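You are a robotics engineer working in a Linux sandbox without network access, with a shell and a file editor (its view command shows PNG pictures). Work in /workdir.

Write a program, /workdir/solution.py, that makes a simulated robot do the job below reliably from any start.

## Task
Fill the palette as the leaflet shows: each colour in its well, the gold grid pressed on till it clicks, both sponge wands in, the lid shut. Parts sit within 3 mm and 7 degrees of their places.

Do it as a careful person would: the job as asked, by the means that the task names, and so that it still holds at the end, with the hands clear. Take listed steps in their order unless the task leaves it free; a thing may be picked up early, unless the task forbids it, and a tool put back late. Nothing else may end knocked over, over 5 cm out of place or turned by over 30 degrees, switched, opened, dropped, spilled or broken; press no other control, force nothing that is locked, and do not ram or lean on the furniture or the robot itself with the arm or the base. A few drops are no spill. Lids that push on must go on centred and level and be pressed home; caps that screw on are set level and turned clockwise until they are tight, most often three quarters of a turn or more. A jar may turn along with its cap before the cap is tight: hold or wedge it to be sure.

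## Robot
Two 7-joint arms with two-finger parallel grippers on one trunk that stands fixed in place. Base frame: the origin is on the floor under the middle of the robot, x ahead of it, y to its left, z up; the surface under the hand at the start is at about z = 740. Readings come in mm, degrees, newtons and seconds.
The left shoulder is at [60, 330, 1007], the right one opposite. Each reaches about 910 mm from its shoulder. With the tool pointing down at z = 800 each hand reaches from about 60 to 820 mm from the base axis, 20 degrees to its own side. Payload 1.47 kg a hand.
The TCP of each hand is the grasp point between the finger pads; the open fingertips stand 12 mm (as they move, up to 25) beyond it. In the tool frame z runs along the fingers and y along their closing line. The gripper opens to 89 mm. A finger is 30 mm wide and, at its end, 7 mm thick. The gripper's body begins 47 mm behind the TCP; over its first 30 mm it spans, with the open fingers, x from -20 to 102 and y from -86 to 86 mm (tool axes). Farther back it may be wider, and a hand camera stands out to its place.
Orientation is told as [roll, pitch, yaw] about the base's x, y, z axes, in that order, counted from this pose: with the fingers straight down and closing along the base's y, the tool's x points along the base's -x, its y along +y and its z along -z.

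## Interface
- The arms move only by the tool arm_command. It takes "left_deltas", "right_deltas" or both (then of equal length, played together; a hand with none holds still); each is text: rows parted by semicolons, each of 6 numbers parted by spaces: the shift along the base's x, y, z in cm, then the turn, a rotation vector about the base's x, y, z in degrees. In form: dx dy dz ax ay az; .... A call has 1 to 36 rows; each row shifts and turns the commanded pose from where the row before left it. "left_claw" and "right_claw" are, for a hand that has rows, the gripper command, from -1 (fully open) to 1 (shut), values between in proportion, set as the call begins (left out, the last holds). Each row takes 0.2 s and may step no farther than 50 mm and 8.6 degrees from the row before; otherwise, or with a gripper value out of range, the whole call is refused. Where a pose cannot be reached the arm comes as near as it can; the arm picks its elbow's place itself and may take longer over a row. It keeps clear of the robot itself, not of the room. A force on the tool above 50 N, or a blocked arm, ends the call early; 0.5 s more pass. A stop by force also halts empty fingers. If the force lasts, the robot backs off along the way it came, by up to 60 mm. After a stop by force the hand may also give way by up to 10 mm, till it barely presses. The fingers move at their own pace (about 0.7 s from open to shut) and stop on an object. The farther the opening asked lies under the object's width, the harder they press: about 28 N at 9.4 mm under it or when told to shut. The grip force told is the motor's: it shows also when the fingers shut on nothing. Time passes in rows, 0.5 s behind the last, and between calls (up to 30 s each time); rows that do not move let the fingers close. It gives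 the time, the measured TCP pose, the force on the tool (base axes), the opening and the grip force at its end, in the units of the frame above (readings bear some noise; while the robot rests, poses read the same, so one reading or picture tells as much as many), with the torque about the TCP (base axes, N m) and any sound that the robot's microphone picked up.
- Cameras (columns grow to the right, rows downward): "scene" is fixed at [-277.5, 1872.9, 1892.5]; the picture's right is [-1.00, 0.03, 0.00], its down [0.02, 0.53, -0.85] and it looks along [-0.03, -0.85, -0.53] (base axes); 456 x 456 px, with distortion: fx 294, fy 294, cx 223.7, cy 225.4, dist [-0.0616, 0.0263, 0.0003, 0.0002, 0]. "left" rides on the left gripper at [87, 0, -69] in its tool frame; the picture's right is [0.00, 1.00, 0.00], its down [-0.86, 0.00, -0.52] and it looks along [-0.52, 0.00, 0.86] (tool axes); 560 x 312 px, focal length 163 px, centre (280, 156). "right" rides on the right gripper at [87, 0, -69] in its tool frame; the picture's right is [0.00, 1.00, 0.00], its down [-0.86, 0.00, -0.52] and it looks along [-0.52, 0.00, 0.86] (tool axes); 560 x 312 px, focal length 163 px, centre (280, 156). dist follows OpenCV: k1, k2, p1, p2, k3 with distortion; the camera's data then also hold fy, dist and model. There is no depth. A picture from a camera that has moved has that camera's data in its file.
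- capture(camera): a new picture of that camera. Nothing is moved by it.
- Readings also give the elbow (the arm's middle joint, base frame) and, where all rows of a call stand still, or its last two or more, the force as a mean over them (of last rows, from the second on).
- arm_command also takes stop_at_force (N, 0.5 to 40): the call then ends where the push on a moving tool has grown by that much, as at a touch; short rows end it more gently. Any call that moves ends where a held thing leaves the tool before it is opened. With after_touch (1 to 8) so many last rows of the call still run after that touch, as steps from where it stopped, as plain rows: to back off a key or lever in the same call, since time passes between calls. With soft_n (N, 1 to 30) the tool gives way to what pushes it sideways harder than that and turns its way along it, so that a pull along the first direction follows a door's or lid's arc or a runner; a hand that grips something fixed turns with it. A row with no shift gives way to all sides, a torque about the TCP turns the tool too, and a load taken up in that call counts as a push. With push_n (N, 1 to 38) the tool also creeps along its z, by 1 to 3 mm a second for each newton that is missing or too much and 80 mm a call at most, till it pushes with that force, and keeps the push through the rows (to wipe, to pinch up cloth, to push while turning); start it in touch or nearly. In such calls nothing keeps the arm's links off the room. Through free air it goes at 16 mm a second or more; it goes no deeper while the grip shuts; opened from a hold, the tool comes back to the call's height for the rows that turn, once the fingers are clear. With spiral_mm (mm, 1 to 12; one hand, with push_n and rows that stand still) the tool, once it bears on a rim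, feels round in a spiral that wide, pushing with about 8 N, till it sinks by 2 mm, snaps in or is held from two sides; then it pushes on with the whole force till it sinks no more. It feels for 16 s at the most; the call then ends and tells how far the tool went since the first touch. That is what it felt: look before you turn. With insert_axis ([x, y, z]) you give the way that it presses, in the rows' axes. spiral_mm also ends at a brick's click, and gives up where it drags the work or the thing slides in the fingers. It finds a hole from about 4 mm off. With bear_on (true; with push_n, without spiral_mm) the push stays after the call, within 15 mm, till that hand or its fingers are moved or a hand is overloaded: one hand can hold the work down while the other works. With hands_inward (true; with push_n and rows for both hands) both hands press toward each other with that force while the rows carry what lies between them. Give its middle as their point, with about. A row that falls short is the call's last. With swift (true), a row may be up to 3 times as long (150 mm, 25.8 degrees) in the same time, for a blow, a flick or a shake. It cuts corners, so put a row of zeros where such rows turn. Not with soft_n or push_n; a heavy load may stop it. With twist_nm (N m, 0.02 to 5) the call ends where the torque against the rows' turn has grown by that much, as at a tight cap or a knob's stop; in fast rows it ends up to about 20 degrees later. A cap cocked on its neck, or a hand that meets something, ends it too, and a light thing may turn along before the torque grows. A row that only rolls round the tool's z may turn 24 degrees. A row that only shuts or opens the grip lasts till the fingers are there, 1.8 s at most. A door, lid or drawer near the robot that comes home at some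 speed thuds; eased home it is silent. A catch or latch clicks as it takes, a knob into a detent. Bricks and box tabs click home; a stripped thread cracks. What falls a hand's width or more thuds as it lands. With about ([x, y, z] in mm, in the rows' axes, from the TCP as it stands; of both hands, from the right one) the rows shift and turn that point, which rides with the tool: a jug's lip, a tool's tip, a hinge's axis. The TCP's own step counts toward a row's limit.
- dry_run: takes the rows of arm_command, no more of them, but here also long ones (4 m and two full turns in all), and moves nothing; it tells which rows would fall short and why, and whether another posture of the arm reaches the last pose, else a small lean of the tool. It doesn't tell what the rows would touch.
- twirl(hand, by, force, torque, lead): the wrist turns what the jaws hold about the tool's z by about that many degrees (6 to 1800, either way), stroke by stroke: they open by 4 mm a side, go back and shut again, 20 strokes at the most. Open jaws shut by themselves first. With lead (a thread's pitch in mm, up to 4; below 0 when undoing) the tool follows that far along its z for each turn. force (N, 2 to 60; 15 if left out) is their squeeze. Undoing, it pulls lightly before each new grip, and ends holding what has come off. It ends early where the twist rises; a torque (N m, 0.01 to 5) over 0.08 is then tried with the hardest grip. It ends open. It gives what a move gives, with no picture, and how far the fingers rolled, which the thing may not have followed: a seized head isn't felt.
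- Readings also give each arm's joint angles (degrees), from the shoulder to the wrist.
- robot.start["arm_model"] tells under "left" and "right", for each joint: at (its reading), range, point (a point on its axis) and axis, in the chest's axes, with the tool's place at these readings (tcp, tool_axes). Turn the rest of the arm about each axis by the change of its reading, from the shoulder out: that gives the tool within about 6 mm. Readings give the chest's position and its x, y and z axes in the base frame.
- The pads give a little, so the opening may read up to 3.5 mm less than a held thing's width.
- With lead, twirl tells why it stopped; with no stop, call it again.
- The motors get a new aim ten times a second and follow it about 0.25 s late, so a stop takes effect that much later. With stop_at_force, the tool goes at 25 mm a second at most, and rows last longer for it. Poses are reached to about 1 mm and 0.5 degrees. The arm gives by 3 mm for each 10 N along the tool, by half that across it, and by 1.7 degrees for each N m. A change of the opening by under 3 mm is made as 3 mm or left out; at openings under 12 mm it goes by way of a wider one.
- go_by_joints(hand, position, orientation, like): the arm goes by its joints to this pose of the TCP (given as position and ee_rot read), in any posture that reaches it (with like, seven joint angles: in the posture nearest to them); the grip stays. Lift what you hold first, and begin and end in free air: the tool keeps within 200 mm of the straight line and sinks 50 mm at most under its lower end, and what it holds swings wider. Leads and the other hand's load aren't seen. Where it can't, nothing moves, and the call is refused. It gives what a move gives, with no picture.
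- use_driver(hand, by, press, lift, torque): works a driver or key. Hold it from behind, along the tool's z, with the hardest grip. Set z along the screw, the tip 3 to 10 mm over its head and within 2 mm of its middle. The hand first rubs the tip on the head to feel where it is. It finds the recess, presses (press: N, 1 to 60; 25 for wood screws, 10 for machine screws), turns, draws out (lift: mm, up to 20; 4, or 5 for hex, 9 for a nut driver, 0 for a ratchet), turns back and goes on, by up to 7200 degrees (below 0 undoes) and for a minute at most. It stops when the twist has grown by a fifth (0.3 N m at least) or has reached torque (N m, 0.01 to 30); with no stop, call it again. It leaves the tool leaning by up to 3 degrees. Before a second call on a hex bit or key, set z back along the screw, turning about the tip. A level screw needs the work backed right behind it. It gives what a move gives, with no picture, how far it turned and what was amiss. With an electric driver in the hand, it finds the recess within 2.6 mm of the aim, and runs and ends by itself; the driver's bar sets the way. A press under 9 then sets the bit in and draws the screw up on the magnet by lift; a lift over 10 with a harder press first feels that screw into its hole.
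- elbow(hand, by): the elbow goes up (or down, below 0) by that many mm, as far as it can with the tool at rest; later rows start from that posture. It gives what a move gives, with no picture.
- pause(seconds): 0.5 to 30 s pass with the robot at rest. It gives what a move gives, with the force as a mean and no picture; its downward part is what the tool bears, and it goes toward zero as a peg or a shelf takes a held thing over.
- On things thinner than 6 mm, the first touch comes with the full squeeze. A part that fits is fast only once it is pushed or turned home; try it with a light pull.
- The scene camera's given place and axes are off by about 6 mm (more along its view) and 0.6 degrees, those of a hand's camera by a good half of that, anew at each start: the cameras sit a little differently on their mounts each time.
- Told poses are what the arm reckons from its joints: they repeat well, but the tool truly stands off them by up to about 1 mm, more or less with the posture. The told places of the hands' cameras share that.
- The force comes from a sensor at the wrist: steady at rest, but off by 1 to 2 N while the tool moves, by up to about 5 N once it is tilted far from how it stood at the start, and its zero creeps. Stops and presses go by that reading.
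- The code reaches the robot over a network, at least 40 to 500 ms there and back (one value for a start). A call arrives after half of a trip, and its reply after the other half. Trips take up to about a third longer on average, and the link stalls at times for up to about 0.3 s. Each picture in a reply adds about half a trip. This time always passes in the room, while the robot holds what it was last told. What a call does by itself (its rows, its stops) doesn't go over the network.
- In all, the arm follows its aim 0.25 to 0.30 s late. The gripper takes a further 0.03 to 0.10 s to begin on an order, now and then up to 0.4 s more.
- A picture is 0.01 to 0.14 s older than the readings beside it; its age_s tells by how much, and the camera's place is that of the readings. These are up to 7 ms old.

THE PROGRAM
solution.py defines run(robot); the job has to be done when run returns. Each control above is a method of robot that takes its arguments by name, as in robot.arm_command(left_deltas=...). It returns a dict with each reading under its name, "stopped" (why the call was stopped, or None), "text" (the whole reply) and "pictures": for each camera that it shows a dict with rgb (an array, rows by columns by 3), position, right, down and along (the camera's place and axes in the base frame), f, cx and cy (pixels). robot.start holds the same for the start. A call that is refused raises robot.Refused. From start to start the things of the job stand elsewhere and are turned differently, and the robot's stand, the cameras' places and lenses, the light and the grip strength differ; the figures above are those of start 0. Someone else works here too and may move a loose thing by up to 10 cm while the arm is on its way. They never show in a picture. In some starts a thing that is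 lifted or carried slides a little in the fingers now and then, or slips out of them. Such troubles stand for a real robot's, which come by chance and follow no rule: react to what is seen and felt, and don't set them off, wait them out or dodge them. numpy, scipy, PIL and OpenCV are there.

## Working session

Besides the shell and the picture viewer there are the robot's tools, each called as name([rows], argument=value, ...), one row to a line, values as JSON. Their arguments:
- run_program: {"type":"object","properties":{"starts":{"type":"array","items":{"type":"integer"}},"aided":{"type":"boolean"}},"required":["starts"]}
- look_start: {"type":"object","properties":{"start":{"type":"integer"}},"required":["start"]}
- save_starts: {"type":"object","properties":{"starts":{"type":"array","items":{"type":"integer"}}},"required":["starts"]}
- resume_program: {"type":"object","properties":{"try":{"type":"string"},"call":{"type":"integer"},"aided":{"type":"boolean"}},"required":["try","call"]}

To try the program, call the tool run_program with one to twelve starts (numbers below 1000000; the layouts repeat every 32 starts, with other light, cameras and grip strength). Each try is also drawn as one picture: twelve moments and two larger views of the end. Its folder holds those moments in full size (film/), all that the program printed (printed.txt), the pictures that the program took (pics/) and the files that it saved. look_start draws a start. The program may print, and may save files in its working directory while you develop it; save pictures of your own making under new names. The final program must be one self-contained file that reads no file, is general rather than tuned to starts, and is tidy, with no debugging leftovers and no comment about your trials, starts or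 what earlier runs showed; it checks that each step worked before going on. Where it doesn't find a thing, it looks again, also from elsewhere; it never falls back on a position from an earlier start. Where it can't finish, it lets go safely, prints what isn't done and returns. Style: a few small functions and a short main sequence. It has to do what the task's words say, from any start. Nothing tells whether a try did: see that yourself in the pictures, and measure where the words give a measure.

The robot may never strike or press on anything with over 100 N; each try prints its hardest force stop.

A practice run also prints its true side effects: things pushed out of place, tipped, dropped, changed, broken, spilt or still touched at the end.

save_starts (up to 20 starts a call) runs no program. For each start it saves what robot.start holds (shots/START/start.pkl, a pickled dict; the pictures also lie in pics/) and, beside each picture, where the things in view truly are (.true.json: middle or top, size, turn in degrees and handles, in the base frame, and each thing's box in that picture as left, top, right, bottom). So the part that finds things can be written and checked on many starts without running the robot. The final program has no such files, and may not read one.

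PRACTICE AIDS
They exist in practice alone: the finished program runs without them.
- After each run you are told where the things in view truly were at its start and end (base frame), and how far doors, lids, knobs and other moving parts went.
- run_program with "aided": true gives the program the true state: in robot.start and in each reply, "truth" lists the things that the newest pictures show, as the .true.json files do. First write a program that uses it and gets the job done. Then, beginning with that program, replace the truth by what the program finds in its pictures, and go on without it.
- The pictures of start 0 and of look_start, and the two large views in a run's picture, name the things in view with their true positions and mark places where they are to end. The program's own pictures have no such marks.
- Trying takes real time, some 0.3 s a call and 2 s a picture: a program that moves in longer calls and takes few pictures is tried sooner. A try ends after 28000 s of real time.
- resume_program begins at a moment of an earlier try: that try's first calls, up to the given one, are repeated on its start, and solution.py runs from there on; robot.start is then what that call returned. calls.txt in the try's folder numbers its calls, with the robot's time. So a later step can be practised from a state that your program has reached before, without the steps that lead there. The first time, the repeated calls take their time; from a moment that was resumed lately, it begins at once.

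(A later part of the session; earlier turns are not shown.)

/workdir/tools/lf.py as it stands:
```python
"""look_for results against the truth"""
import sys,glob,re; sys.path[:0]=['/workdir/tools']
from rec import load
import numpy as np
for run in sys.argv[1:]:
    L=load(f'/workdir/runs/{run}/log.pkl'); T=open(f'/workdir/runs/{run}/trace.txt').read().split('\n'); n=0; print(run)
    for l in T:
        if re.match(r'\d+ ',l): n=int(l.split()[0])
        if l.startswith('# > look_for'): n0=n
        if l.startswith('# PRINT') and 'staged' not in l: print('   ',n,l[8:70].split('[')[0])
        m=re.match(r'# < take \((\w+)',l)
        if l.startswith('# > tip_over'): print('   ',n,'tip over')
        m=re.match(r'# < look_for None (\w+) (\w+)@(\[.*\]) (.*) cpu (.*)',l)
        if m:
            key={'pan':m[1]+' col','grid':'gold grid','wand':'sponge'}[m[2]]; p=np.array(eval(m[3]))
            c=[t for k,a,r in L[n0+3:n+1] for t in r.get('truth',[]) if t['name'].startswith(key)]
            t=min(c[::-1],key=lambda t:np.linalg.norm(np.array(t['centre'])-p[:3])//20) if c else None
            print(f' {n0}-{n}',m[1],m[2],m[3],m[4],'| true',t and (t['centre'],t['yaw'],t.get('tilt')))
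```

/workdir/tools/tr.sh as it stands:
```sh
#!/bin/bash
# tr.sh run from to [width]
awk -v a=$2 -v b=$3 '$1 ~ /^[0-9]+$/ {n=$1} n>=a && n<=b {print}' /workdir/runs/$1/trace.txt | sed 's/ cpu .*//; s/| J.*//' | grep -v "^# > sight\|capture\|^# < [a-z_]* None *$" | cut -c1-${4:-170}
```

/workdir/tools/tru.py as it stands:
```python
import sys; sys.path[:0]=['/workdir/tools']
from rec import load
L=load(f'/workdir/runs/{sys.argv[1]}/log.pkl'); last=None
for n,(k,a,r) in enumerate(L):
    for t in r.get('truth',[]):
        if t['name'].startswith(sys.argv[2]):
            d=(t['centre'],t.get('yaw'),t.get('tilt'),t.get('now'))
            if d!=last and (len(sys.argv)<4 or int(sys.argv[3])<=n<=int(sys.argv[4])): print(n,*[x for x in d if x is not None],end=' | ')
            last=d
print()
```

run_program(starts=[218,221,300,301,302,303,304,305,306,307,308,309], aided=true)

```text
start 218: the program ran to its end; ended at 567 s after 340 calls; force stops 0; side effects: none; picture: runs/029_start218/film.png
truly, at the start (base frame, mm): cream colour pan middle [513.0, 60.0, 744.0], turned 161.0 degrees; yellow colour pan middle [439.0, -12.0, 744.0], turned -127.0 degrees; orange colour pan middle [485.0, -270.0, 744.0], turned 178.0 degrees; pink colour pan middle [493.0, -46.0, 744.0], turned -173.0 degrees; red colour pan middle [793.0, -88.0, 744.0], turned 142.0 degrees; brown colour pan middle [657.0, 63.0, 744.0], turned 175.0 degrees; green colour pan middle [469.0, 218.0, 744.0], turned -81.0 degrees; blue colour pan middle [446.0, 47.0, 744.0], turned 154.0 degrees; purple colour pan middle [431.0, 111.0, 744.0], turned 159.0 degrees; sponge wand middle [732.0, -294.0, 755.0], turned -168.0 degrees; sponge wand middle [775.0, -285.0, 755.0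], turned -168.0 degrees; gold grid middle [657.0, 173.0, 744.0], turned 6.0 degrees; serum bottle middle [576.0, 300.0, 778.0], turned -84.0 degrees; cream jar middle [511.0, 300.0, 760.0], turned -84.0 degrees; soap carton middle [646.0, 300.0, 765.0], turned -84.0 degrees; balm stick middle [446.0, 300.0, 771.0], turned -84.0 degrees
truly, at the end (base frame, mm): cream colour pan middle [675.0, -31.0, 752.0], turned 180.0 degrees; yellow colour pan middle [675.0, -69.0, 752.0], turned -90.0 degrees; orange colour pan middle [675.0, -107.0, 752.0], turned 180.0 degrees; pink colour pan middle [637.0, -31.0, 752.0], turned -180.0 degrees; red colour pan middle [637.0, -69.0, 752.0], turned -90.0 degrees; brown colour pan middle [636.0, -107.0, 752.0], turned -180.0 degrees; green colour pan middle [598.0, -31.0, 752.0], turned 180.0 degrees; blue colour pan middle [598.0, -69.0, 752.0], turned 90.0 degrees; purple colour pan middle [598.0, -107.0, 752.0], turned 90.0 degrees; sponge wand middle [551.0, -70.0, 754.0], turned -180.0 degrees; sponge wand middle [566.0, -70.0, 754.0], turned 180.0 degrees; gold grid middle [637.0, -69.0, 756.0], turned 0.0 degrees; palette lid middle [619.0, -69.0, 762.0], turned to -0.0 degrees (shut 0.0, open 112.0); palette case middle [623.0, -69.0, 754.0], turned -90.0 degrees; applicator rest middle [752.0, -290.0, 748.0], turned -78.0 degrees; balm stick middle [446.0, 300.0, 771.0], turned -84.0 degrees
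truly, parts that move: palette lid turns from 0 (shut) to 112 (open) degrees: 112 at the start, -0 to 112 on the way, -0 at the end
[241] the gold grid is not where it was

start 221: the program ran to its end; ended at 679 s after 361 calls; force stops 0; side effects: none; picture: runs/029_start221/film.png
truly, at the start (base frame, mm): cream colour pan middle [429.0, -95.0, 744.0], turned 50.0 degrees; yellow colour pan middle [699.0, -189.0, 744.0], turned -117.0 degrees; orange colour pan middle [543.0, -295.0, 744.0], turned -110.0 degrees; pink colour pan middle [389.0, -22.0, 744.0], turned -11.0 degrees; red colour pan middle [456.0, -178.0, 744.0], turned -140.0 degrees; brown colour pan middle [725.0, -99.0, 744.0], turned -153.0 degrees; green colour pan middle [782.0, 34.0, 744.0], turned -117.0 degrees; blue colour pan middle [423.0, 35.0, 744.0], turned 50.0 degrees; purple colour pan middle [431.0, 125.0, 744.0], turned -20.0 degrees; sponge wand middle [625.0, -298.0, 755.0], turned 156.0 degrees; sponge wand middle [665.0, -316.0, 755.0], turned 156.0 degrees; gold grid middle [644.0, 156.0, 744.0], turned -76.0 degrees; balm stick middle [396.0, 300.0, 771.0], turned -84.0 degrees; serum bottle middle [526.0, 300.0, 778.0], turned -84.0 degrees; cream jar middle [461.0, 300.0, 760.0], turned -84.0 degrees; soap carton middle [596.0, 300.0, 765.0], turned -84.0 degrees
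truly, at the end (base frame, mm): cream colour pan middle [625.0, -31.0, 752.0], turned 90.0 degrees; yellow colour pan middle [625.0, -69.0, 752.0], turned -90.0 degrees; orange colour pan middle [624.0, -108.0, 752.0], turned -90.0 degrees; pink colour pan middle [587.0, -31.0, 752.0], turned 0.0 degrees; red colour pan middle [587.0, -69.0, 752.0], turned 0.0 degrees; brown colour pan middle [586.0, -107.0, 752.0], turned -90.0 degrees; green colour pan middle [549.0, -31.0, 752.0], turned -91.0 degrees; blue colour pan middle [549.0, -69.0, 752.0], turned 90.0 degrees; purple colour pan middle [549.0, -107.0, 752.0], turned 0.0 degrees; sponge wand middle [501.0, -70.0, 754.0], turned 0.0 degrees; sponge wand middle [516.0, -70.0, 754.0], turned 180.0 degrees; gold grid middle [587.0, -69.0, 756.0], turned -90.0 degrees; palette lid middle [569.0, -69.0, 762.0], turned to -0.0 degrees (shut 0.0, open 112.0); palette case middle [573.0, -69.0, 754.0], turned -90.0 degrees; balm stick middle [396.0, 300.0, 771.0], turned -84.0 degrees; applicator rest middle [646.0, -307.0, 748.0], turned -114.0 degrees
truly, parts that move: palette lid turns from 0 (shut) to 112 (open) degrees: 112 at the start, -0 to 112 on the way, -0 at the end

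start 300: the program ran to its end; ended at 666 s after 387 calls; force stops 0; side effects: none; picture: runs/029_start300/film.png
truly, at the start (base frame, mm): cream colour pan middle [401.0, -71.0, 744.0], turned -164.0 degrees; yellow colour pan middle [422.0, -238.0, 744.0], turned 121.0 degrees; orange colour pan middle [661.0, -460.0, 744.0], turned 7.0 degrees; pink colour pan middle [458.0, -129.0, 744.0], turned 94.0 degrees; red colour pan middle [477.0, -243.0, 744.0], turned -167.0 degrees; brown colour pan middle [423.0, 100.0, 744.0], turned 142.0 degrees; green colour pan middle [731.0, -246.0, 744.0], turned -5.0 degrees; blue colour pan middle [466.0, 30.0, 744.0], turned -136.0 degrees; purple colour pan middle [605.0, -247.0, 744.0], turned 48.0 degrees; sponge wand middle [566.0, -340.0, 755.0], turned -160.0 degrees; sponge wand middle [608.0, -325.0, 755.0], turned -160.0 degrees; gold grid middle [597.0, 114.0, 744.0], turned -28.0 degrees; palette lid middle [681.0, -120.0, 839.0], turned to 112.0 degrees (shut 0.0, open 112.0); palette case middle [572.0, -120.0, 754.0], turned -90.0 degrees; applicator rest middle [586.0, -333.0, 748.0], turned -70.0 degrees; serum bottle middle [526.0, 250.0, 778.0], turned -84.0 degrees
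truly, at the end (base frame, mm): cream colour pan middle [624.0, -81.0, 752.0], turned -180.0 degrees; yellow colour pan middle [625.0, -120.0, 752.0], turned -90.0 degrees; orange colour pan middle [625.0, -158.0, 752.0], turned 90.0 degrees; pink colour pan middle [587.0, -82.0, 752.0], turned 90.0 degrees; red colour pan middle [586.0, -120.0, 752.0], turned -90.0 degrees; brown colour pan middle [587.0, -158.0, 752.0], turned -180.0 degrees; green colour pan middle [549.0, -81.0, 752.0], turned 0.0 degrees; blue colour pan middle [548.0, -119.0, 752.0], turned -90.0 degrees; purple colour pan middle [549.0, -158.0, 752.0], turned -180.0 degrees; sponge wand middle [501.0, -120.0, 754.0], turned -180.0 degrees; sponge wand middle [516.0, -120.0, 754.0], turned -180.0 degrees; gold grid middle [587.0, -120.0, 756.0], turned 0.0 degrees; palette lid middle [569.0, -120.0, 762.0], turned to -0.0 degrees (shut 0.0, open 112.0); palette case middle [573.0, -120.0, 754.0], turned -90.0 degrees; applicator rest middle [587.0, -333.0, 748.0], turned -70.0 degrees; leaflet middle [879.0, -242.0, 873.0], turned -91.0 degrees
truly, parts that move: palette lid turns from 0 (shut) to 112 (open) degrees: 112 at the start, -0 to 112 on the way, -0 at the end
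[34] the right hand was stopped in row 7 (right hand): the held thing left the tool
[53] the fingers missed the cream pan
[269] the purple pan has moved in the fingers
[278] the purple pan is not where it was

start 301: the program ran to its end; ended at 661 s after 369 calls; force stops 0; side effects: none; picture: runs/029_start301/film.png
truly, at the start (base frame, mm): cream colour pan middle [387.0, -99.0, 744.0], turned 72.0 degrees; yellow colour pan middle [342.0, -189.0, 744.0], turned -27.0 degrees; orange colour pan middle [462.0, -241.0, 744.0], turned -23.0 degrees; pink colour pan middle [512.0, 167.0, 744.0], turned 126.0 degrees; red colour pan middle [330.0, -74.0, 744.0], turned 14.0 degrees; brown colour pan middle [381.0, 12.0, 744.0], turned -19.0 degrees; green colour pan middle [436.0, -326.0, 744.0], turned -55.0 degrees; blue colour pan middle [675.0, -74.0, 744.0], turned 168.0 degrees; purple colour pan middle [368.0, 220.0, 744.0], turned 109.0 degrees; sponge wand middle [610.0, -303.0, 755.0], turned -151.0 degrees; sponge wand middle [649.0, -282.0, 755.0], turned -151.0 degrees; gold grid middle [634.0, 152.0, 744.0], turned 9.0 degrees; palette lid middle [631.0, -70.0, 839.0], turned to 112.0 degrees (shut 0.0, open 112.0); palette case middle [522.0, -70.0, 754.0], turned -90.0 degrees; serum bottle middle [476.0, 300.0, 778.0], turned -84.0 degrees; cream jar middle [411.0, 300.0, 760.0], turned -84.0 degrees
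truly, at the end (base frame, mm): cream colour pan middle [575.0, -31.0, 752.0], turned 90.0 degrees; yellow colour pan middle [574.0, -69.0, 752.0], turned 0.0 degrees; orange colour pan middle [575.0, -107.0, 752.0], turned 0.0 degrees; pink colour pan middle [537.0, -31.0, 752.0], turned 180.0 degrees; red colour pan middle [536.0, -69.0, 752.0], turned 0.0 degrees; brown colour pan middle [537.0, -107.0, 752.0], turned 0.0 degrees; green colour pan middle [499.0, -31.0, 752.0], turned 0.0 degrees; blue colour pan middle [499.0, -69.0, 752.0], turned -90.0 degrees; purple colour pan middle [498.0, -108.0, 752.0], turned 0.0 degrees; sponge wand middle [451.0, -69.0, 754.0], turned 0.0 degrees; sponge wand middle [466.0, -69.0, 754.0], turned 180.0 degrees; gold grid middle [537.0, -69.0, 756.0], turned 0.0 degrees; palette lid middle [519.0, -69.0, 762.0], turned to -0.0 degrees (shut 0.0, open 112.0); palette case middle [523.0, -69.0, 754.0], turned -90.0 degrees; balm stick middle [346.0, 300.0, 771.0], turned -84.0 degrees; leaflet middle [841.0, -85.0, 873.0], turned -88.0 degrees
truly, parts that move: palette lid turns from 0 (shut) to 112 (open) degrees: 112 at the start, -0 to 112 on the way, -0 at the end
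[104] the right hand was stopped in row 4 (right hand): the held thing left the tool

start 302: the program ran to its end; ended at 725 s after 385 calls; force stops 0; side effects: none; picture: runs/029_start302/film.png
truly, at the start (base frame, mm): cream colour pan middle [341.0, 63.0, 744.0], turned -143.0 degrees; yellow colour pan middle [374.0, -332.0, 744.0], turned 86.0 degrees; orange colour pan middle [624.0, -208.0, 744.0], turned -46.0 degrees; pink colour pan middle [446.0, 242.0, 744.0], turned 144.0 degrees; red colour pan middle [358.0, -195.0, 744.0], turned -140.0 degrees; brown colour pan middle [502.0, -228.0, 744.0], turned -115.0 degrees; green colour pan middle [332.0, 0.0, 744.0], turned -149.0 degrees; blue colour pan middle [454.0, 70.0, 744.0], turned 36.0 degrees; purple colour pan middle [533.0, 241.0, 744.0], turned 65.0 degrees; sponge wand middle [481.0, -318.0, 755.0], turned 172.0 degrees; sponge wand middle [524.0, -324.0, 755.0], turned 172.0 degrees; gold grid middle [570.0, 126.0, 744.0], turned 175.0 degrees; serum bottle middle [476.0, 300.0, 778.0], turned -84.0 degrees; palette lid middle [631.0, -70.0, 839.0], turned to 112.0 degrees (shut 0.0, open 112.0); cream jar middle [411.0, 300.0, 760.0], turned -84.0 degrees; balm stick middle [346.0, 300.0, 771.0], turned -84.0 degrees
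truly, at the end (base frame, mm): cream colour pan middle [574.0, -32.0, 752.0], turned -91.0 degrees; yellow colour pan middle [574.0, -70.0, 752.0], turned 179.0 degrees; orange colour pan middle [574.0, -108.0, 752.0], turned 0.0 degrees; pink colour pan middle [536.0, -32.0, 752.0], turned 179.0 degrees; red colour pan middle [536.0, -70.0, 752.0], turned -91.0 degrees; brown colour pan middle [536.0, -108.0, 752.0], turned -91.0 degrees; green colour pan middle [499.0, -31.0, 752.0], turned -90.0 degrees; blue colour pan middle [499.0, -69.0, 752.0], turned 90.0 degrees; purple colour pan middle [498.0, -108.0, 752.0], turned 0.0 degrees; sponge wand middle [466.0, -69.0, 754.0], turned -180.0 degrees; sponge wand middle [451.0, -70.0, 754.0], turned -180.0 degrees; gold grid middle [537.0, -70.0, 756.0], turned 180.0 degrees; palette lid middle [519.0, -70.0, 762.0], turned to -0.0 degrees (shut 0.0, open 112.0); palette case middle [523.0, -70.0, 754.0], turned -90.0 degrees; balm stick middle [346.0, 300.0, 771.0], turned -84.0 degrees; leaflet middle [830.0, -26.0, 873.0], turned -80.0 degrees
truly, parts that move: palette lid turns from 0 (shut) to 112 (open) degrees: 112 at the start, -0 to 112 on the way, -0 at the end
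[151] the red pan does not go in
[246] the left hand was stopped in row 5 (left hand): the held thing left the tool

start 303: the program ran to its end; ended at 575 s after 331 calls; force stops 0; side effects: none; picture: runs/029_start303/film.png
truly, at the start (base frame, mm): cream colour pan middle [621.0, -71.0, 744.0], turned 160.0 degrees; yellow colour pan middle [278.0, -225.0, 744.0], turned 153.0 degrees; orange colour pan middle [246.0, -59.0, 744.0], turned 127.0 degrees; pink colour pan middle [231.0, 125.0, 744.0], turned -179.0 degrees; red colour pan middle [301.0, 26.0, 744.0], turned -55.0 degrees; brown colour pan middle [419.0, 195.0, 744.0], turned 120.0 degrees; green colour pan middle [371.0, -224.0, 744.0], turned 39.0 degrees; blue colour pan middle [241.0, 67.0, 744.0], turned -72.0 degrees; purple colour pan middle [438.0, 119.0, 744.0], turned -148.0 degrees; sponge wand middle [515.0, -275.0, 755.0], turned 164.0 degrees; sponge wand middle [557.0, -287.0, 755.0], turned 164.0 degrees; gold grid middle [551.0, 154.0, 744.0], turned -3.0 degrees; applicator rest middle [535.0, -281.0, 748.0], turned -106.0 degrees; palette lid middle [531.0, -70.0, 839.0], turned to 112.0 degrees (shut 0.0, open 112.0); palette case middle [422.0, -70.0, 754.0], turned -90.0 degrees; serum bottle middle [376.0, 300.0, 778.0], turned -84.0 degrees
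truly, at the end (base frame, mm): cream colour pan middle [475.0, -31.0, 752.0], turned -180.0 degrees; yellow colour pan middle [474.0, -69.0, 752.0], turned -180.0 degrees; orange colour pan middle [475.0, -108.0, 752.0], turned 90.0 degrees; pink colour pan middle [437.0, -31.0, 752.0], turned 180.0 degrees; red colour pan middle [437.0, -69.0, 752.0], turned -180.0 degrees; brown colour pan middle [436.0, -107.0, 752.0], turned 90.0 degrees; green colour pan middle [398.0, -31.0, 752.0], turned 90.0 degrees; blue colour pan middle [399.0, -70.0, 752.0], turned -90.0 degrees; purple colour pan middle [399.0, -107.0, 752.0], turned -90.0 degrees; sponge wand middle [351.0, -70.0, 754.0], turned 180.0 degrees; sponge wand middle [366.0, -70.0, 754.0], turned -180.0 degrees; gold grid middle [437.0, -69.0, 756.0], turned 0.0 degrees; palette lid middle [419.0, -69.0, 762.0], turned to -0.0 degrees (shut 0.0, open 112.0); palette case middle [423.0, -69.0, 754.0], turned -90.0 degrees; gift tray middle [376.0, 460.0, 758.0], turned -90.0 degrees; serum bottle middle [376.0, 300.0, 778.0], turned -84.0 degrees
truly, parts that move: palette lid turns from 0 (shut) to 112 (open) degrees: 112 at the start, -0 to 112 on the way, -0 at the end

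start 304: the program ran to its end; ended at 544 s after 316 calls; force stops 0; side effects: none; picture: runs/029_start304/film.png
truly, at the start (base frame, mm): cream colour pan middle [511.0, 134.0, 744.0], turned -24.0 degrees; yellow colour pan middle [348.0, -167.0, 744.0], turned 114.0 degrees; orange colour pan middle [420.0, -309.0, 744.0], turned -148.0 degrees; pink colour pan middle [379.0, 66.0, 744.0], turned 169.0 degrees; red colour pan middle [675.0, -85.0, 744.0], turned 63.0 degrees; brown colour pan middle [524.0, -219.0, 744.0], turned 111.0 degrees; green colour pan middle [352.0, -92.0, 744.0], turned 117.0 degrees; blue colour pan middle [342.0, -318.0, 744.0], turned -29.0 degrees; purple colour pan middle [396.0, -12.0, 744.0], turned 98.0 degrees; sponge wand middle [616.0, -272.0, 755.0], turned 153.0 degrees; sponge wand middle [656.0, -292.0, 755.0], turned 153.0 degrees; gold grid middle [365.0, 170.0, 744.0], turned 171.0 degrees; palette case middle [522.0, -70.0, 754.0], turned -90.0 degrees; balm stick middle [346.0, 300.0, 771.0], turned -84.0 degrees; cream jar middle [411.0, 300.0, 760.0], turned -84.0 degrees; serum bottle middle [476.0, 300.0, 778.0], turned -84.0 degrees
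truly, at the end (base frame, mm): cream colour pan middle [575.0, -31.0, 752.0], turned 0.0 degrees; yellow colour pan middle [574.0, -69.0, 752.0], turned -180.0 degrees; orange colour pan middle [575.0, -107.0, 752.0], turned -90.0 degrees; pink colour pan middle [536.0, -31.0, 752.0], turned 180.0 degrees; red colour pan middle [536.0, -69.0, 752.0], turned -180.0 degrees; brown colour pan middle [537.0, -107.0, 752.0], turned 180.0 degrees; green colour pan middle [499.0, -31.0, 752.0], turned -180.0 degrees; blue colour pan middle [499.0, -69.0, 752.0], turned 0.0 degrees; purple colour pan middle [499.0, -107.0, 752.0], turned 90.0 degrees; sponge wand middle [452.0, -69.0, 754.0], turned 0.0 degrees; sponge wand middle [466.0, -69.0, 754.0], turned -180.0 degrees; gold grid middle [537.0, -69.0, 756.0], turned -180.0 degrees; palette lid middle [519.0, -69.0, 762.0], turned to -0.0 degrees (shut 0.0, open 112.0); palette case middle [523.0, -69.0, 754.0], turned -90.0 degrees; balm stick middle [346.0, 300.0, 771.0], turned -84.0 degrees; leaflet middle [822.0, 14.0, 873.0], turned -89.0 degrees
truly, parts that move: palette lid turns from 0 (shut) to 112 (open) degrees: 112 at the start, -0 to 112 on the way, -0 at the end

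start 305: the program ran to its end; ended at 586 s after 323 calls; force stops 0; side effects: none; picture: runs/029_start305/film.png
truly, at the start (base frame, mm): yellow colour pan middle [377.0, -175.0, 744.0], turned -126.0 degrees; orange colour pan middle [409.0, -86.0, 744.0], turned -81.0 degrees; pink colour pan middle [521.0, 192.0, 744.0], turned 14.0 degrees; red colour pan middle [628.0, -268.0, 744.0], turned 83.0 degrees; brown colour pan middle [454.0, 100.0, 744.0], turned 23.0 degrees; green colour pan middle [386.0, -401.0, 744.0], turned -95.0 degrees; blue colour pan middle [405.0, 19.0, 744.0], turned 18.0 degrees; purple colour pan middle [753.0, -69.0, 744.0], turned 151.0 degrees; sponge wand middle [497.0, -288.0, 755.0], turned -161.0 degrees; sponge wand middle [539.0, -273.0, 755.0], turned -161.0 degrees; gold grid middle [599.0, 87.0, 744.0], turned -87.0 degrees; balm stick middle [396.0, 250.0, 771.0], turned -84.0 degrees; serum bottle middle [526.0, 250.0, 778.0], turned -84.0 degrees; cream jar middle [461.0, 250.0, 760.0], turned -84.0 degrees; applicator rest middle [517.0, -281.0, 748.0], turned -71.0 degrees; soap carton middle [596.0, 250.0, 765.0], turned -84.0 degrees
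truly, at the end (base frame, mm): cream colour pan middle [624.0, -81.0, 752.0], turned 0.0 degrees; yellow colour pan middle [625.0, -120.0, 752.0], turned -90.0 degrees; orange colour pan middle [624.0, -158.0, 752.0], turned -90.0 degrees; pink colour pan middle [587.0, -81.0, 752.0], turned -90.0 degrees; red colour pan middle [586.0, -119.0, 752.0], turned 90.0 degrees; brown colour pan middle [587.0, -158.0, 752.0], turned 0.0 degrees; green colour pan middle [548.0, -82.0, 752.0], turned 0.0 degrees; blue colour pan middle [549.0, -120.0, 752.0], turned 0.0 degrees; purple colour pan middle [548.0, -158.0, 752.0], turned -90.0 degrees; sponge wand middle [501.0, -119.0, 754.0], turned -180.0 degrees; sponge wand middle [516.0, -119.0, 754.0], turned -180.0 degrees; gold grid middle [587.0, -120.0, 756.0], turned -90.0 degrees; palette lid middle [569.0, -120.0, 762.0], turned to -0.0 degrees (shut 0.0, open 112.0); palette case middle [573.0, -120.0, 754.0], turned -90.0 degrees; applicator rest middle [517.0, -281.0, 748.0], turned -71.0 degrees; leaflet middle [896.0, -148.0, 873.0], turned -92.0 degrees
truly, parts that move: palette lid turns from 0 (shut) to 112 (open) degrees: 112 at the start, -0 to 112 on the way, -0 at the end

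start 306: the program ran to its end; ended at 519 s after 325 calls; force stops 0; side effects: none; picture: runs/029_start306/film.png
truly, at the start (base frame, mm): cream colour pan middle [521.0, -255.0, 744.0], turned -43.0 degrees; yellow colour pan middle [443.0, -307.0, 744.0], turned 84.0 degrees; orange colour pan middle [458.0, -387.0, 744.0], turned 144.0 degrees; pink colour pan middle [409.0, 120.0, 744.0], turned 15.0 degrees; red colour pan middle [705.0, -71.0, 744.0], turned 14.0 degrees; brown colour pan middle [330.0, -16.0, 744.0], turned 87.0 degrees; green colour pan middle [390.0, -365.0, 744.0], turned 103.0 degrees; blue colour pan middle [345.0, -99.0, 744.0], turned -114.0 degrees; purple colour pan middle [481.0, 78.0, 744.0], turned -160.0 degrees; sponge wand middle [603.0, -313.0, 755.0], turned -157.0 degrees; sponge wand middle [644.0, -296.0, 755.0], turned -157.0 degrees; gold grid middle [613.0, 160.0, 744.0], turned 55.0 degrees; palette lid middle [631.0, -70.0, 839.0], turned to 112.0 degrees (shut 0.0, open 112.0); palette case middle [522.0, -70.0, 754.0], turned -90.0 degrees; balm stick middle [346.0, 300.0, 771.0], turned -84.0 degrees; serum bottle middle [476.0, 300.0, 778.0], turned -84.0 degrees
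truly, at the end (base frame, mm): cream colour pan middle [575.0, -31.0, 752.0], turned 1.0 degrees; yellow colour pan middle [575.0, -69.0, 752.0], turned -180.0 degrees; orange colour pan middle [575.0, -107.0, 752.0], turned 180.0 degrees; pink colour pan middle [537.0, -31.0, 752.0], turned 0.0 degrees; red colour pan middle [537.0, -69.0, 752.0], turned 90.0 degrees; brown colour pan middle [537.0, -107.0, 752.0], turned 90.0 degrees; green colour pan middle [498.0, -32.0, 752.0], turned -180.0 degrees; blue colour pan middle [499.0, -69.0, 752.0], turned -90.0 degrees; purple colour pan middle [499.0, -107.0, 752.0], turned -180.0 degrees; sponge wand middle [451.0, -70.0, 754.0], turned 0.0 degrees; sponge wand middle [466.0, -69.0, 754.0], turned -180.0 degrees; gold grid middle [536.0, -69.0, 756.0], turned 90.0 degrees; palette lid middle [519.0, -69.0, 762.0], turned to -0.0 degrees (shut 0.0, open 112.0); palette case middle [523.0, -69.0, 754.0], turned -90.0 degrees; balm stick middle [346.0, 300.0, 771.0], turned -84.0 degrees; gift tray middle [476.0, 460.0, 758.0], turned -90.0 degrees
truly, parts that move: palette lid turns from 0 (shut) to 112 (open) degrees: 112 at the start, -0 to 112 on the way, -0 at the end

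start 307: the program ran to its end; ended at 568 s after 338 calls; force stops 0; side effects: none; picture: runs/029_start307/film.png
truly, at the start (base frame, mm): cream colour pan middle [636.0, -192.0, 744.0], turned -51.0 degrees; yellow colour pan middle [491.0, -218.0, 744.0], turned 81.0 degrees; orange colour pan middle [385.0, -305.0, 744.0], turned 35.0 degrees; pink colour pan middle [357.0, 16.0, 744.0], turned 151.0 degrees; red colour pan middle [363.0, -78.0, 744.0], turned -38.0 degrees; brown colour pan middle [401.0, 146.0, 744.0], turned -167.0 degrees; green colour pan middle [362.0, -247.0, 744.0], turned 89.0 degrees; blue colour pan middle [689.0, 52.0, 744.0], turned 92.0 degrees; purple colour pan middle [411.0, 200.0, 744.0], turned -163.0 degrees; sponge wand middle [590.0, -272.0, 755.0], turned 154.0 degrees; sponge wand middle [630.0, -291.0, 755.0], turned 154.0 degrees; gold grid middle [621.0, 169.0, 744.0], turned 32.0 degrees; palette lid middle [631.0, -70.0, 839.0], turned to 112.0 degrees (shut 0.0, open 112.0); palette case middle [522.0, -70.0, 754.0], turned -90.0 degrees; serum bottle middle [476.0, 300.0, 778.0], turned -84.0 degrees; cream jar middle [411.0, 300.0, 760.0], turned -84.0 degrees
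truly, at the end (base frame, mm): cream colour pan middle [574.0, -31.0, 752.0], turned -180.0 degrees; yellow colour pan middle [575.0, -69.0, 752.0], turned 90.0 degrees; orange colour pan middle [575.0, -107.0, 752.0], turned 90.0 degrees; pink colour pan middle [537.0, -31.0, 752.0], turned 179.0 degrees; red colour pan middle [537.0, -69.0, 752.0], turned -1.0 degrees; brown colour pan middle [536.0, -108.0, 752.0], turned -90.0 degrees; green colour pan middle [498.0, -31.0, 752.0], turned 90.0 degrees; blue colour pan middle [499.0, -69.0, 752.0], turned 0.0 degrees; purple colour pan middle [499.0, -107.0, 752.0], turned 90.0 degrees; sponge wand middle [451.0, -71.0, 754.0], turned -180.0 degrees; sponge wand middle [466.0, -71.0, 754.0], turned -180.0 degrees; gold grid middle [537.0, -69.0, 756.0], turned 0.0 degrees; palette lid middle [519.0, -69.0, 762.0], turned to -0.0 degrees (shut 0.0, open 112.0); palette case middle [523.0, -69.0, 754.0], turned -90.0 degrees; applicator rest middle [610.0, -281.0, 748.0], turned -116.0 degrees; balm stick middle [346.0, 300.0, 771.0], turned -84.0 degrees
truly, parts that move: palette lid turns from 0 (shut) to 112 (open) degrees: 112 at the start, -0 to 112 on the way, -0 at the end
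[43] the cream pan has moved in the fingers
[52] the cream pan is not where it was

start 308: the program ran to its end; ended at 603 s after 347 calls; force stops 0; side effects: none; picture: runs/029_start308/film.png
truly, at the start (base frame, mm): cream colour pan middle [550.0, 174.0, 744.0], turned -145.0 degrees; yellow colour pan middle [401.0, -163.0, 744.0], turned -160.0 degrees; orange colour pan middle [444.0, 106.0, 744.0], turned -26.0 degrees; pink colour pan middle [565.0, 66.0, 744.0], turned 157.0 degrees; red colour pan middle [403.0, -258.0, 744.0], turned -56.0 degrees; brown colour pan middle [668.0, 198.0, 744.0], turned -88.0 degrees; green colour pan middle [774.0, -112.0, 744.0], turned -176.0 degrees; blue colour pan middle [589.0, -253.0, 744.0], turned 83.0 degrees; purple colour pan middle [394.0, -11.0, 744.0], turned 74.0 degrees; sponge wand middle [657.0, -338.0, 755.0], turned 146.0 degrees; sponge wand middle [694.0, -362.0, 755.0], turned 146.0 degrees; gold grid middle [688.0, 73.0, 744.0], turned 85.0 degrees; balm stick middle [396.0, 250.0, 771.0], turned -84.0 degrees; serum bottle middle [526.0, 250.0, 778.0], turned -84.0 degrees; cream jar middle [461.0, 250.0, 760.0], turned -84.0 degrees; applicator rest middle [675.0, -350.0, 748.0], turned -124.0 degrees
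truly, at the end (base frame, mm): cream colour pan middle [624.0, -82.0, 752.0], turned 90.0 degrees; yellow colour pan middle [625.0, -120.0, 752.0], turned -90.0 degrees; orange colour pan middle [624.0, -158.0, 752.0], turned 0.0 degrees; pink colour pan middle [587.0, -81.0, 752.0], turned 180.0 degrees; red colour pan middle [587.0, -120.0, 752.0], turned 0.0 degrees; brown colour pan middle [586.0, -158.0, 752.0], turned 0.0 degrees; green colour pan middle [549.0, -81.0, 752.0], turned 90.0 degrees; blue colour pan middle [549.0, -119.0, 752.0], turned 90.0 degrees; purple colour pan middle [548.0, -158.0, 752.0], turned 90.0 degrees; sponge wand middle [516.0, -121.0, 754.0], turned 180.0 degrees; sponge wand middle [501.0, -121.0, 754.0], turned 0.0 degrees; gold grid middle [587.0, -120.0, 756.0], turned 90.0 degrees; palette lid middle [569.0, -120.0, 762.0], turned to -0.0 degrees (shut 0.0, open 112.0); palette case middle [573.0, -120.0, 754.0], turned -90.0 degrees; applicator rest middle [676.0, -350.0, 748.0], turned -124.0 degrees; leaflet middle [919.0, -121.0, 873.0], turned -91.0 degrees
truly, parts that move: palette lid turns from 0 (shut) to 112 (open) degrees: 112 at the start, -0 to 112 on the way, -0 at the end

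start 309: the program ran to its end; ended at 711 s after 399 calls; force stops 0; side effects: none; picture: runs/029_start309/film.png
truly, at the start (base frame, mm): cream colour pan middle [342.0, -16.0, 744.0], turned -98.0 degrees; yellow colour pan middle [441.0, -221.0, 744.0], turned 10.0 degrees; orange colour pan middle [711.0, -120.0, 744.0], turned -4.0 degrees; pink colour pan middle [363.0, -86.0, 744.0], turned 99.0 degrees; red colour pan middle [413.0, -346.0, 744.0], turned -153.0 degrees; brown colour pan middle [680.0, 46.0, 744.0], turned -43.0 degrees; green colour pan middle [367.0, -296.0, 744.0], turned -5.0 degrees; blue colour pan middle [527.0, -251.0, 744.0], turned 0.0 degrees; purple colour pan middle [657.0, -83.0, 744.0], turned 20.0 degrees; sponge wand middle [593.0, -264.0, 755.0], turned -162.0 degrees; sponge wand middle [635.0, -250.0, 755.0], turned -162.0 degrees; gold grid middle [669.0, 177.0, 744.0], turned 91.0 degrees; palette lid middle [631.0, -70.0, 839.0], turned to 112.0 degrees (shut 0.0, open 112.0); palette case middle [522.0, -70.0, 754.0], turned -90.0 degrees; applicator rest middle [613.0, -257.0, 748.0], turned -72.0 degrees; serum bottle middle [476.0, 300.0, 778.0], turned -84.0 degrees
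truly, at the end (base frame, mm): cream colour pan middle [575.0, -31.0, 752.0], turned -90.0 degrees; yellow colour pan middle [574.0, -69.0, 752.0], turned 90.0 degrees; orange colour pan middle [575.0, -108.0, 752.0], turned 90.0 degrees; pink colour pan middle [537.0, -32.0, 752.0], turned 90.0 degrees; red colour pan middle [537.0, -69.0, 752.0], turned -90.0 degrees; brown colour pan middle [536.0, -108.0, 752.0], turned -90.0 degrees; green colour pan middle [499.0, -32.0, 752.0], turned 0.0 degrees; blue colour pan middle [499.0, -69.0, 752.0], turned 0.0 degrees; purple colour pan middle [499.0, -107.0, 752.0], turned 0.0 degrees; sponge wand middle [451.0, -69.0, 754.0], turned -180.0 degrees; sponge wand middle [466.0, -69.0, 754.0], turned 0.0 degrees; gold grid middle [537.0, -70.0, 756.0], turned 90.0 degrees; palette lid middle [519.0, -70.0, 762.0], turned to -0.0 degrees (shut 0.0, open 112.0); palette case middle [523.0, -70.0, 754.0], turned -90.0 degrees; applicator rest middle [613.0, -257.0, 748.0], turned -71.0 degrees; balm stick middle [346.0, 300.0, 771.0], turned -84.0 degrees
truly, parts that move: palette lid turns from 0 (shut) to 112 (open) degrees: 112 at the start, -0 to 112 on the way, -0 at the end
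[186] the brown pan has moved in the fingers
[217] the brown pan does not go in
```

```bash
cd /workdir; python tools/lf.py 029_start300 029_start302 029_start307 029_start309; tools/tr.sh 029_start302 138 153 150;  python tools/tru.py 029_start302 red 130 155; tools/tr.sh 029_start309 178 219 150 | grep -v "^#"; python tools/tru.py 029_start309 brown 170 220
```

```text
029_start300
    34 the right hand was stopped in row 7 (right hand): the held thi
 37-46 cream pan [523.2, -82.6, 764.0, 84.0] askew | true ([522.0, -80.0, 761.0], 172.0, 23)
    53 the fingers missed the cream pan
 55-64 cream pan [521.2, -82.6, 764.0, 0.0] askew | true ([521.0, -80.0, 761.0], -179.0, 26)
    269 the purple pan has moved in the fingers
    278 the purple pan is not where it was
 280-289 purple pan [433.0, -146.5, 748.0, 0.0] flat | true ([433.0, -145.0, 744.0], 90.0, 0)
029_start302
    151 the red pan does not go in
    246 the left hand was stopped in row 5 (left hand): the held thing
 249-258 purple pan [500.7, 183.6, 752.0, 78.0] askew | true ([502.0, 182.0, 748.0], 80.0, 20)
029_start307
    43 the cream pan has moved in the fingers
    52 the cream pan is not where it was
 54-62 cream pan [463.3, 59.9, 748.0, 0.0] flat | true ([462.0, 59.0, 744.0], -179.0, 0)
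029_start309
    186 the brown pan has moved in the fingers
    217 the brown pan does not go in
138 arm r 3  253.1 [536.5,-68.5,789.8] [0.2,-0.1,0.3] F[0.1,0.0,0.3] w 28.1   
# > seen_held red pan@None . [0.2, 0.0, 18.8]
# < seen_held [2.0, 0.0, 18.8] 
# > remeasure . (.)
# < remeasure None [535.9, -68.8, 752.0, -0.0]
# > lower_home . right red pan@None G([2.0, 0.0, 18.8],0,0.0,0.0)
140 arm r 2  254.5 [537.9,-68.6,790.2] [-0.3,-0.1,-0.2] F[-0.3,0.4,0.1] w 28.1   
141 arm r 10 saf=3.0 256.7 [537.3,-68.6,781.8] [-0.3,-0.1,-0.2] F[-0.5,0.0,0.2] w 28.1 STOP 8 (right hand): the force on the tool changed by as much a
142 arm r 1  257.7 [537.3,-68.5,781.8] [-0.2,-0.2,-0.2] F[-1.2,-0.4,2.3] w 28.1   
143 arm r 3 n=6.0 mm=4.0 267.2 [534.7,-71.6,778.7] [0.8,-0.4,0.1] F[-1.0,1.6,0.9] w 28.1 STOP 3 (right hand): it sank and bears again, or is held from
144 arm r 2 saf=3.0 268.5 [535.2,-71.5,778.7] [0.8,-0.5,0.1] F[-0.5,0.8,0.7] w 28.1 STOP 2 (right hand): the force on the tool changed by as much as w
145 arm r 1  269.4 [535.2,-71.5,778.6] [0.8,-0.5,0.2] F[-1.0,0.3,2.5] w 28.1   
146 arm r 3 n=6.0 mm=4.0 286.5 [534.8,-68.6,778.3] [-0.2,-0.4,0.4] F[-3.8,-10.6,9.0] w 28.1   
147 arm r 2 saf=3.0 287.8 [534.9,-68.8,778.5] [-0.2,-0.4,0.4] F[-0.4,-0.2,1.2] w 28.1 STOP 2 (right hand): the force on the tool changed by as much as
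148 arm r 1  288.8 [534.9,-68.8,778.4] [-0.1,-0.4,0.4] F[-1.1,-0.6,2.9] w 28.1   
149 arm r 3 n=6.0 mm=4.0 306.0 [534.3,-68.7,778.4] [-0.3,-0.2,1.0] F[-3.3,-8.0,8.8] w 28.1   
150 arm r 2 saf=3.0 307.2 [534.3,-68.8,778.5] [-0.3,-0.3,0.9] F[-0.7,-0.8,1.1] w 28.1 STOP 2 (right hand): the force on the tool changed by as much as
151 arm r 1  308.2 [534.4,-68.9,778.5] [-0.3,-0.3,1.0] F[-1.3,-1.2,2.7] w 27.6   
# PRINT the red pan does not go in
# > recover .
152 arm r 3 claw=0.55 309.5 [534.4,-68.9,778.5] [-0.3,-0.3,0.9] F[-0.9,-0.8,2.7] w 27.6   
153 arm r 4  311.0 [534.0,-68.7,811.3] [-0.3,-0.2,1.0] F[-0.4,0.1,0.2] w 28.1   
# > lay_aside . right
# > set_down . right G([0.2, 0.0, 18.8],0,0,0.0) [389.9, -68.7, 748.0, -0.0]
135 [359.0, -195.0, 744.0] -140.0 0 | 136 [358.0, -195.0, 779.0] -140.0 1 | 137 [537.0, -68.0, 786.0] -90.0 1 | 138 [537.0, -68.0, 763.0] -90.0 1 | 140 [538.0, -69.0, 763.0] -90.0 1 | 141 [538.0, -69.0, 755.0] -90.0 1 | 142 [538.0, -68.0, 755.0] -90.0 1 | 143 [536.0, -71.0, 752.0] -90.0 1 | 146 [536.0, -68.0, 752.0] -90.0 0 | 147 [536.0, -69.0, 752.0] -90.0 0 | 149 [535.0, -69.0, 752.0] -89.0 1 | 153 [535.0, -69.0, 785.0] -89.0 1 | 154 [391.0, -68.0, 774.0] -90.0 1 | 155 [391.0, -68.0, 744.0] -90.0 1 | 
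178 arm l 2  316.5 [678.9,44.6,768.2] [0.0,0.0,-144.1] F[-0.2,0.1,0.3] w 43.6   
179 arm l 2  317.5 [678.1,45.9,767.1] [0.0,0.0,-144.7] F[-0.1,0.0,0.1] w 43.6   
180 arm l 3 claw=0.55 319.2 [678.1,45.9,767.1] [0.0,0.0,-144.7] F[-0.2,0.1,0.5] w 28.4   
181 arm l 4  320.6 [678.5,45.6,801.6] [0.0,0.0,-144.7] F[-0.2,0.0,0.0] w 28.4   
182 arm l 33  329.0 [566.1,-47.5,880.1] [0.1,0.1,55.9] F[0.0,0.1,-0.1] w 28.0   
183 go_ l 1  331.0 [566.1,-47.5,880.8] [0.0,-0.1,56.0] F[-0.2,0.1,0.1] w 28.0   
184 arm l 14  334.5 [534.8,-107.1,808.2] [0.2,0.1,-0.1] F[-0.2,0.3,-0.2] w 28.0   
185 arm l 3  335.8 [535.3,-107.6,789.8] [0.2,0.1,-0.2] F[-0.3,0.0,-0.2] w 28.0   
187 arm l 3 claw=0.55 337.2 [535.2,-107.6,789.8] [0.2,0.1,-0.1] F[-0.3,0.0,0.1] w 28.0   
188 arm l 4  338.7 [535.0,-107.7,815.3] [0.2,0.1,-0.1] F[-0.2,0.0,0.0] w 28.0   
189 arm l 6  340.7 [389.1,-93.0,800.0] [0.0,0.3,-0.3] F[-0.3,0.0,0.0] w 28.0   
190 arm l 26 saf=3.0 345.9 [389.7,-93.5,769.6] [0.0,0.4,-0.3] F[-0.2,0.1,0.6] w 28.0 STOP 23 (left hand): the force on the tool changed by as much as 
191 arm l 1  346.7 [389.8,-93.6,769.5] [0.0,0.4,-0.3] F[-0.7,0.5,2.6] w 28.0   
192 arm l 3 claw=0.28 348.2 [389.3,-93.3,768.5] [0.0,0.4,-0.3] F[-0.2,0.3,0.1] w 32.0   
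193 arm l 4  349.6 [389.2,-92.9,802.5] [-0.2,0.2,-0.3] F[-0.2,0.0,0.0] w 32.0   
194 arm l 2 claw=0.01 350.9 [388.9,-92.9,801.3] [0.0,-0.3,-0.3] F[0.0,0.0,0.0] w 44.0   
196 arm l 3  352.4 [383.7,-93.7,782.1] [0.1,-0.2,-0.8] F[-0.1,0.4,0.0] w 44.0   
197 arm l 16 saf=4.0 356.1 [383.7,-93.8,763.8] [0.0,-0.2,-0.8] F[0.0,0.3,0.4] w 44.0 STOP 15 (left hand): the force on the tool changed by as much as 
198 arm l 1  357.0 [383.8,-93.9,763.8] [0.0,-0.2,-0.8] F[-0.3,0.4,2.5] w 44.0   
199 arm l 2  358.0 [384.3,-92.9,767.1] [0.0,-0.2,-0.3] F[-0.2,-0.2,0.3] w 44.0   
200 arm l 2  359.1 [384.0,-93.2,767.1] [-0.1,0.3,-0.8] F[0.0,0.3,0.3] w 44.0   
201 arm l 3 claw=0.55 360.8 [384.2,-93.1,767.1] [-0.1,0.3,-0.8] F[-0.4,0.0,0.1] w 28.0   
202 arm l 4  362.2 [384.2,-93.6,801.5] [-0.2,0.2,-0.3] F[-0.5,0.1,-0.1] w 28.0   
203 arm l 7  364.5 [534.3,-107.4,809.4] [0.1,-0.2,-0.3] F[-0.4,0.1,0.0] w 28.0   
204 arm l 3  365.8 [534.6,-108.2,790.0] [0.1,-0.2,-0.3] F[-0.3,0.4,0.1] w 28.0   
206 arm l 2  367.0 [537.9,-107.6,789.9] [0.1,-0.2,-0.3] F[-0.3,-0.1,0.3] w 28.0   
207 arm l 10 saf=3.0 369.2 [538.4,-107.8,782.2] [0.1,-0.2,-0.3] F[-0.2,0.2,0.6] w 28.0 STOP 8 (left hand): the force on the tool changed by as much as
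208 arm l 1  370.0 [538.6,-108.0,782.2] [-0.1,0.3,-0.3] F[-0.4,0.3,2.6] w 28.0   
209 arm l 3 n=6.0 mm=4.0 379.6 [533.9,-106.7,779.0] [-0.1,-0.3,1.2] F[1.1,-1.1,1.3] w 28.0 STOP 3 (left hand): it sank and bears again, or is held fro
210 arm l 2 saf=3.0 380.8 [533.9,-106.8,779.0] [-0.1,-0.3,1.2] F[0.4,-0.3,1.3] w 28.0 STOP 2 (left hand): the force on the tool changed by as much as 
211 arm l 1  381.6 [533.9,-106.8,778.9] [-0.1,-0.3,1.3] F[-0.3,0.3,2.7] w 28.0   
212 arm l 3 n=6.0 mm=4.0 398.7 [534.0,-106.0,778.9] [-1.0,-0.7,0.3] F[-4.0,-6.4,7.7] w 28.0   
213 arm l 2 saf=3.0 399.9 [534.3,-106.1,779.0] [-1.0,-0.8,0.3] F[0.3,-0.9,1.1] w 28.0 STOP 2 (left hand): the force on the tool changed by as much as 
214 arm l 1  400.8 [534.3,-106.2,779.0] [-0.9,-0.8,0.3] F[-0.3,-0.1,2.5] w 28.0   
215 arm l 3 n=6.0 mm=4.0 418.0 [533.6,-105.8,778.9] [-1.4,-0.6,0.0] F[-1.4,-4.7,5.2] w 28.0   
216 arm l 2 saf=3.0 419.2 [533.6,-105.9,779.0] [-1.3,-0.6,0.0] F[0.6,-0.9,1.4] w 28.0 STOP 2 (left hand): the force on the tool changed by as much as 
217 arm l 1  420.1 [533.6,-105.9,778.9] [-1.3,-0.6,0.0] F[-0.1,-0.4,2.6] w 28.0   
218 arm l 3 claw=0.55 421.3 [533.7,-105.9,778.9] [-1.3,-0.6,0.0] F[0.0,-0.2,2.7] w 28.0   
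219 arm l 4  422.8 [533.4,-104.7,811.4] [-1.3,-0.6,0.0] F[-0.1,0.0,0.1] w 28.0   
180 [683.0, 49.0, 744.0] -54.0 1 | 181 [683.0, 49.0, 778.0] -54.0 1 | 182 [563.0, -52.0, 855.0] 146.0 2 | 183 [563.0, -52.0, 855.0] 146.0 3 | 184 [530.0, -107.0, 783.0] 90.0 3 | 185 [530.0, -108.0, 764.0] 90.0 3 | 186 [530.0, -108.0, 764.0] 90.0 2 | 188 [530.0, -107.0, 790.0] 90.0 2 | 189 [384.0, -93.0, 775.0] 90.0 2 | 190 [384.0, -94.0, 744.0] 90.0 2 | 192 [385.0, -94.0, 744.0] 90.0 0 | 201 [385.0, -93.0, 744.0] 89.0 0 | 202 [385.0, -94.0, 778.0] 90.0 0 | 203 [535.0, -108.0, 783.0] 90.0 0 | 204 [536.0, -108.0, 763.0] 90.0 0 | 206 [539.0, -108.0, 763.0] 90.0 0 | 207 [539.0, -108.0, 755.0] 90.0 0 | 209 [535.0, -107.0, 752.0] 91.0 1 | 212 [535.0, -107.0, 752.0] 90.0 1 | 213 [536.0, -107.0, 752.0] 90.0 1 | 215 [535.0, -107.0, 752.0] 90.0 1 | 219 [535.0, -105.0, 784.0] 90.0 1 | 220 [390.0, -94.0, 773.0] -90.0 1 | 
```

save_starts(starts=[1000,1001,1002,1003,1004,1005,1006,1007,1008,1009,1010,1011,1012,1013,1014,1015,1016,1017,1018,1019])

```text
shots/1000: start.pkl, pics/000_scene.true.json, pics/000_right.true.json, pics/000_left.true.json
shots/1001: start.pkl, pics/000_scene.true.json, pics/000_right.true.json, pics/000_left.true.json
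shots/1002: start.pkl, pics/000_scene.true.json, pics/000_right.true.json, pics/000_left.true.json
shots/1003: start.pkl, pics/000_scene.true.json, pics/000_right.true.json, pics/000_left.true.json
shots/1004: start.pkl, pics/000_scene.true.json, pics/000_right.true.json, pics/000_left.true.json
shots/1005: start.pkl, pics/000_scene.true.json, pics/000_right.true.json, pics/000_left.true.json
shots/1006: start.pkl, pics/000_scene.true.json, pics/000_right.true.json, pics/000_left.true.json
shots/1007: start.pkl, pics/000_scene.true.json, pics/000_right.true.json, pics/000_left.true.json
shots/1008: start.pkl, pics/000_scene.true.json, pics/000_right.true.json, pics/000_left.true.json
shots/1009: start.pkl, pics/000_scene.true.json, pics/000_right.true.json, pics/000_left.true.json
shots/1010: start.pkl, pics/000_scene.true.json, pics/000_right.true.json, pics/000_left.true.json
shots/1011: start.pkl, pics/000_scene.true.json, pics/000_right.true.json, pics/000_left.true.json
shots/1012: start.pkl, pics/000_scene.true.json, pics/000_right.true.json, pics/000_left.true.json
shots/1013: start.pkl, pics/000_scene.true.json, pics/000_right.true.json, pics/000_left.true.json
shots/1014: start.pkl, pics/000_scene.true.json, pics/000_right.true.json, pics/000_left.true.json
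shots/1015: start.pkl, pics/000_scene.true.json, pics/000_right.true.json, pics/000_left.true.json
shots/1016: start.pkl, pics/000_scene.true.json, pics/000_right.true.json, pics/000_left.true.json
shots/1017: start.pkl, pics/000_scene.true.json, pics/000_right.true.json, pics/000_left.true.json
shots/1018: start.pkl, pics/000_scene.true.json, pics/000_right.true.json, pics/000_left.true.json
shots/1019: start.pkl, pics/000_scene.true.json, pics/000_right.true.json, pics/000_left.true.json
```

```bash
cd /workdir; rm -rf src_v4; cp -r src src_v4; ls shots | wc -l
```

```text
52
```

save_starts(starts=[1020,1021,1022,1023,1024,1025,1026,1027,1028,1029,1030,1031,1032,1033,1034,1035,1036,1037,1038,1039])

```text
shots/1020: start.pkl, pics/000_scene.true.json, pics/000_right.true.json, pics/000_left.true.json
shots/1021: start.pkl, pics/000_scene.true.json, pics/000_right.true.json, pics/000_left.true.json
shots/1022: start.pkl, pics/000_scene.true.json, pics/000_right.true.json, pics/000_left.true.json
shots/1023: start.pkl, pics/000_scene.true.json, pics/000_right.true.json, pics/000_left.true.json
shots/1024: start.pkl, pics/000_scene.true.json, pics/000_right.true.json, pics/000_left.true.json
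shots/1025: start.pkl, pics/000_scene.true.json, pics/000_right.true.json, pics/000_left.true.json
shots/1026: start.pkl, pics/000_scene.true.json, pics/000_right.true.json, pics/000_left.true.json
shots/1027: start.pkl, pics/000_scene.true.json, pics/000_right.true.json, pics/000_left.true.json
shots/1028: start.pkl, pics/000_scene.true.json, pics/000_right.true.json, pics/000_left.true.json
shots/1029: start.pkl, pics/000_scene.true.json, pics/000_right.true.json, pics/000_left.true.json
shots/1030: start.pkl, pics/000_scene.true.json, pics/000_right.true.json, pics/000_left.true.json
shots/1031: start.pkl, pics/000_scene.true.json, pics/000_right.true.json, pics/000_left.true.json
shots/1032: start.pkl, pics/000_scene.true.json, pics/000_right.true.json, pics/000_left.true.json
shots/1033: start.pkl, pics/000_scene.true.json, pics/000_right.true.json, pics/000_left.true.json
shots/1034: start.pkl, pics/000_scene.true.json, pics/000_right.true.json, pics/000_left.true.json
shots/1035: start.pkl, pics/000_scene.true.json, pics/000_right.true.json, pics/000_left.true.json
shots/1036: start.pkl, pics/000_scene.true.json, pics/000_right.true.json, pics/000_left.true.json
shots/1037: start.pkl, pics/000_scene.true.json, pics/000_right.true.json, pics/000_left.true.json
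shots/1038: start.pkl, pics/000_scene.true.json, pics/000_right.true.json, pics/000_left.true.json
shots/1039: start.pkl, pics/000_scene.true.json, pics/000_right.true.json, pics/000_left.true.json
```

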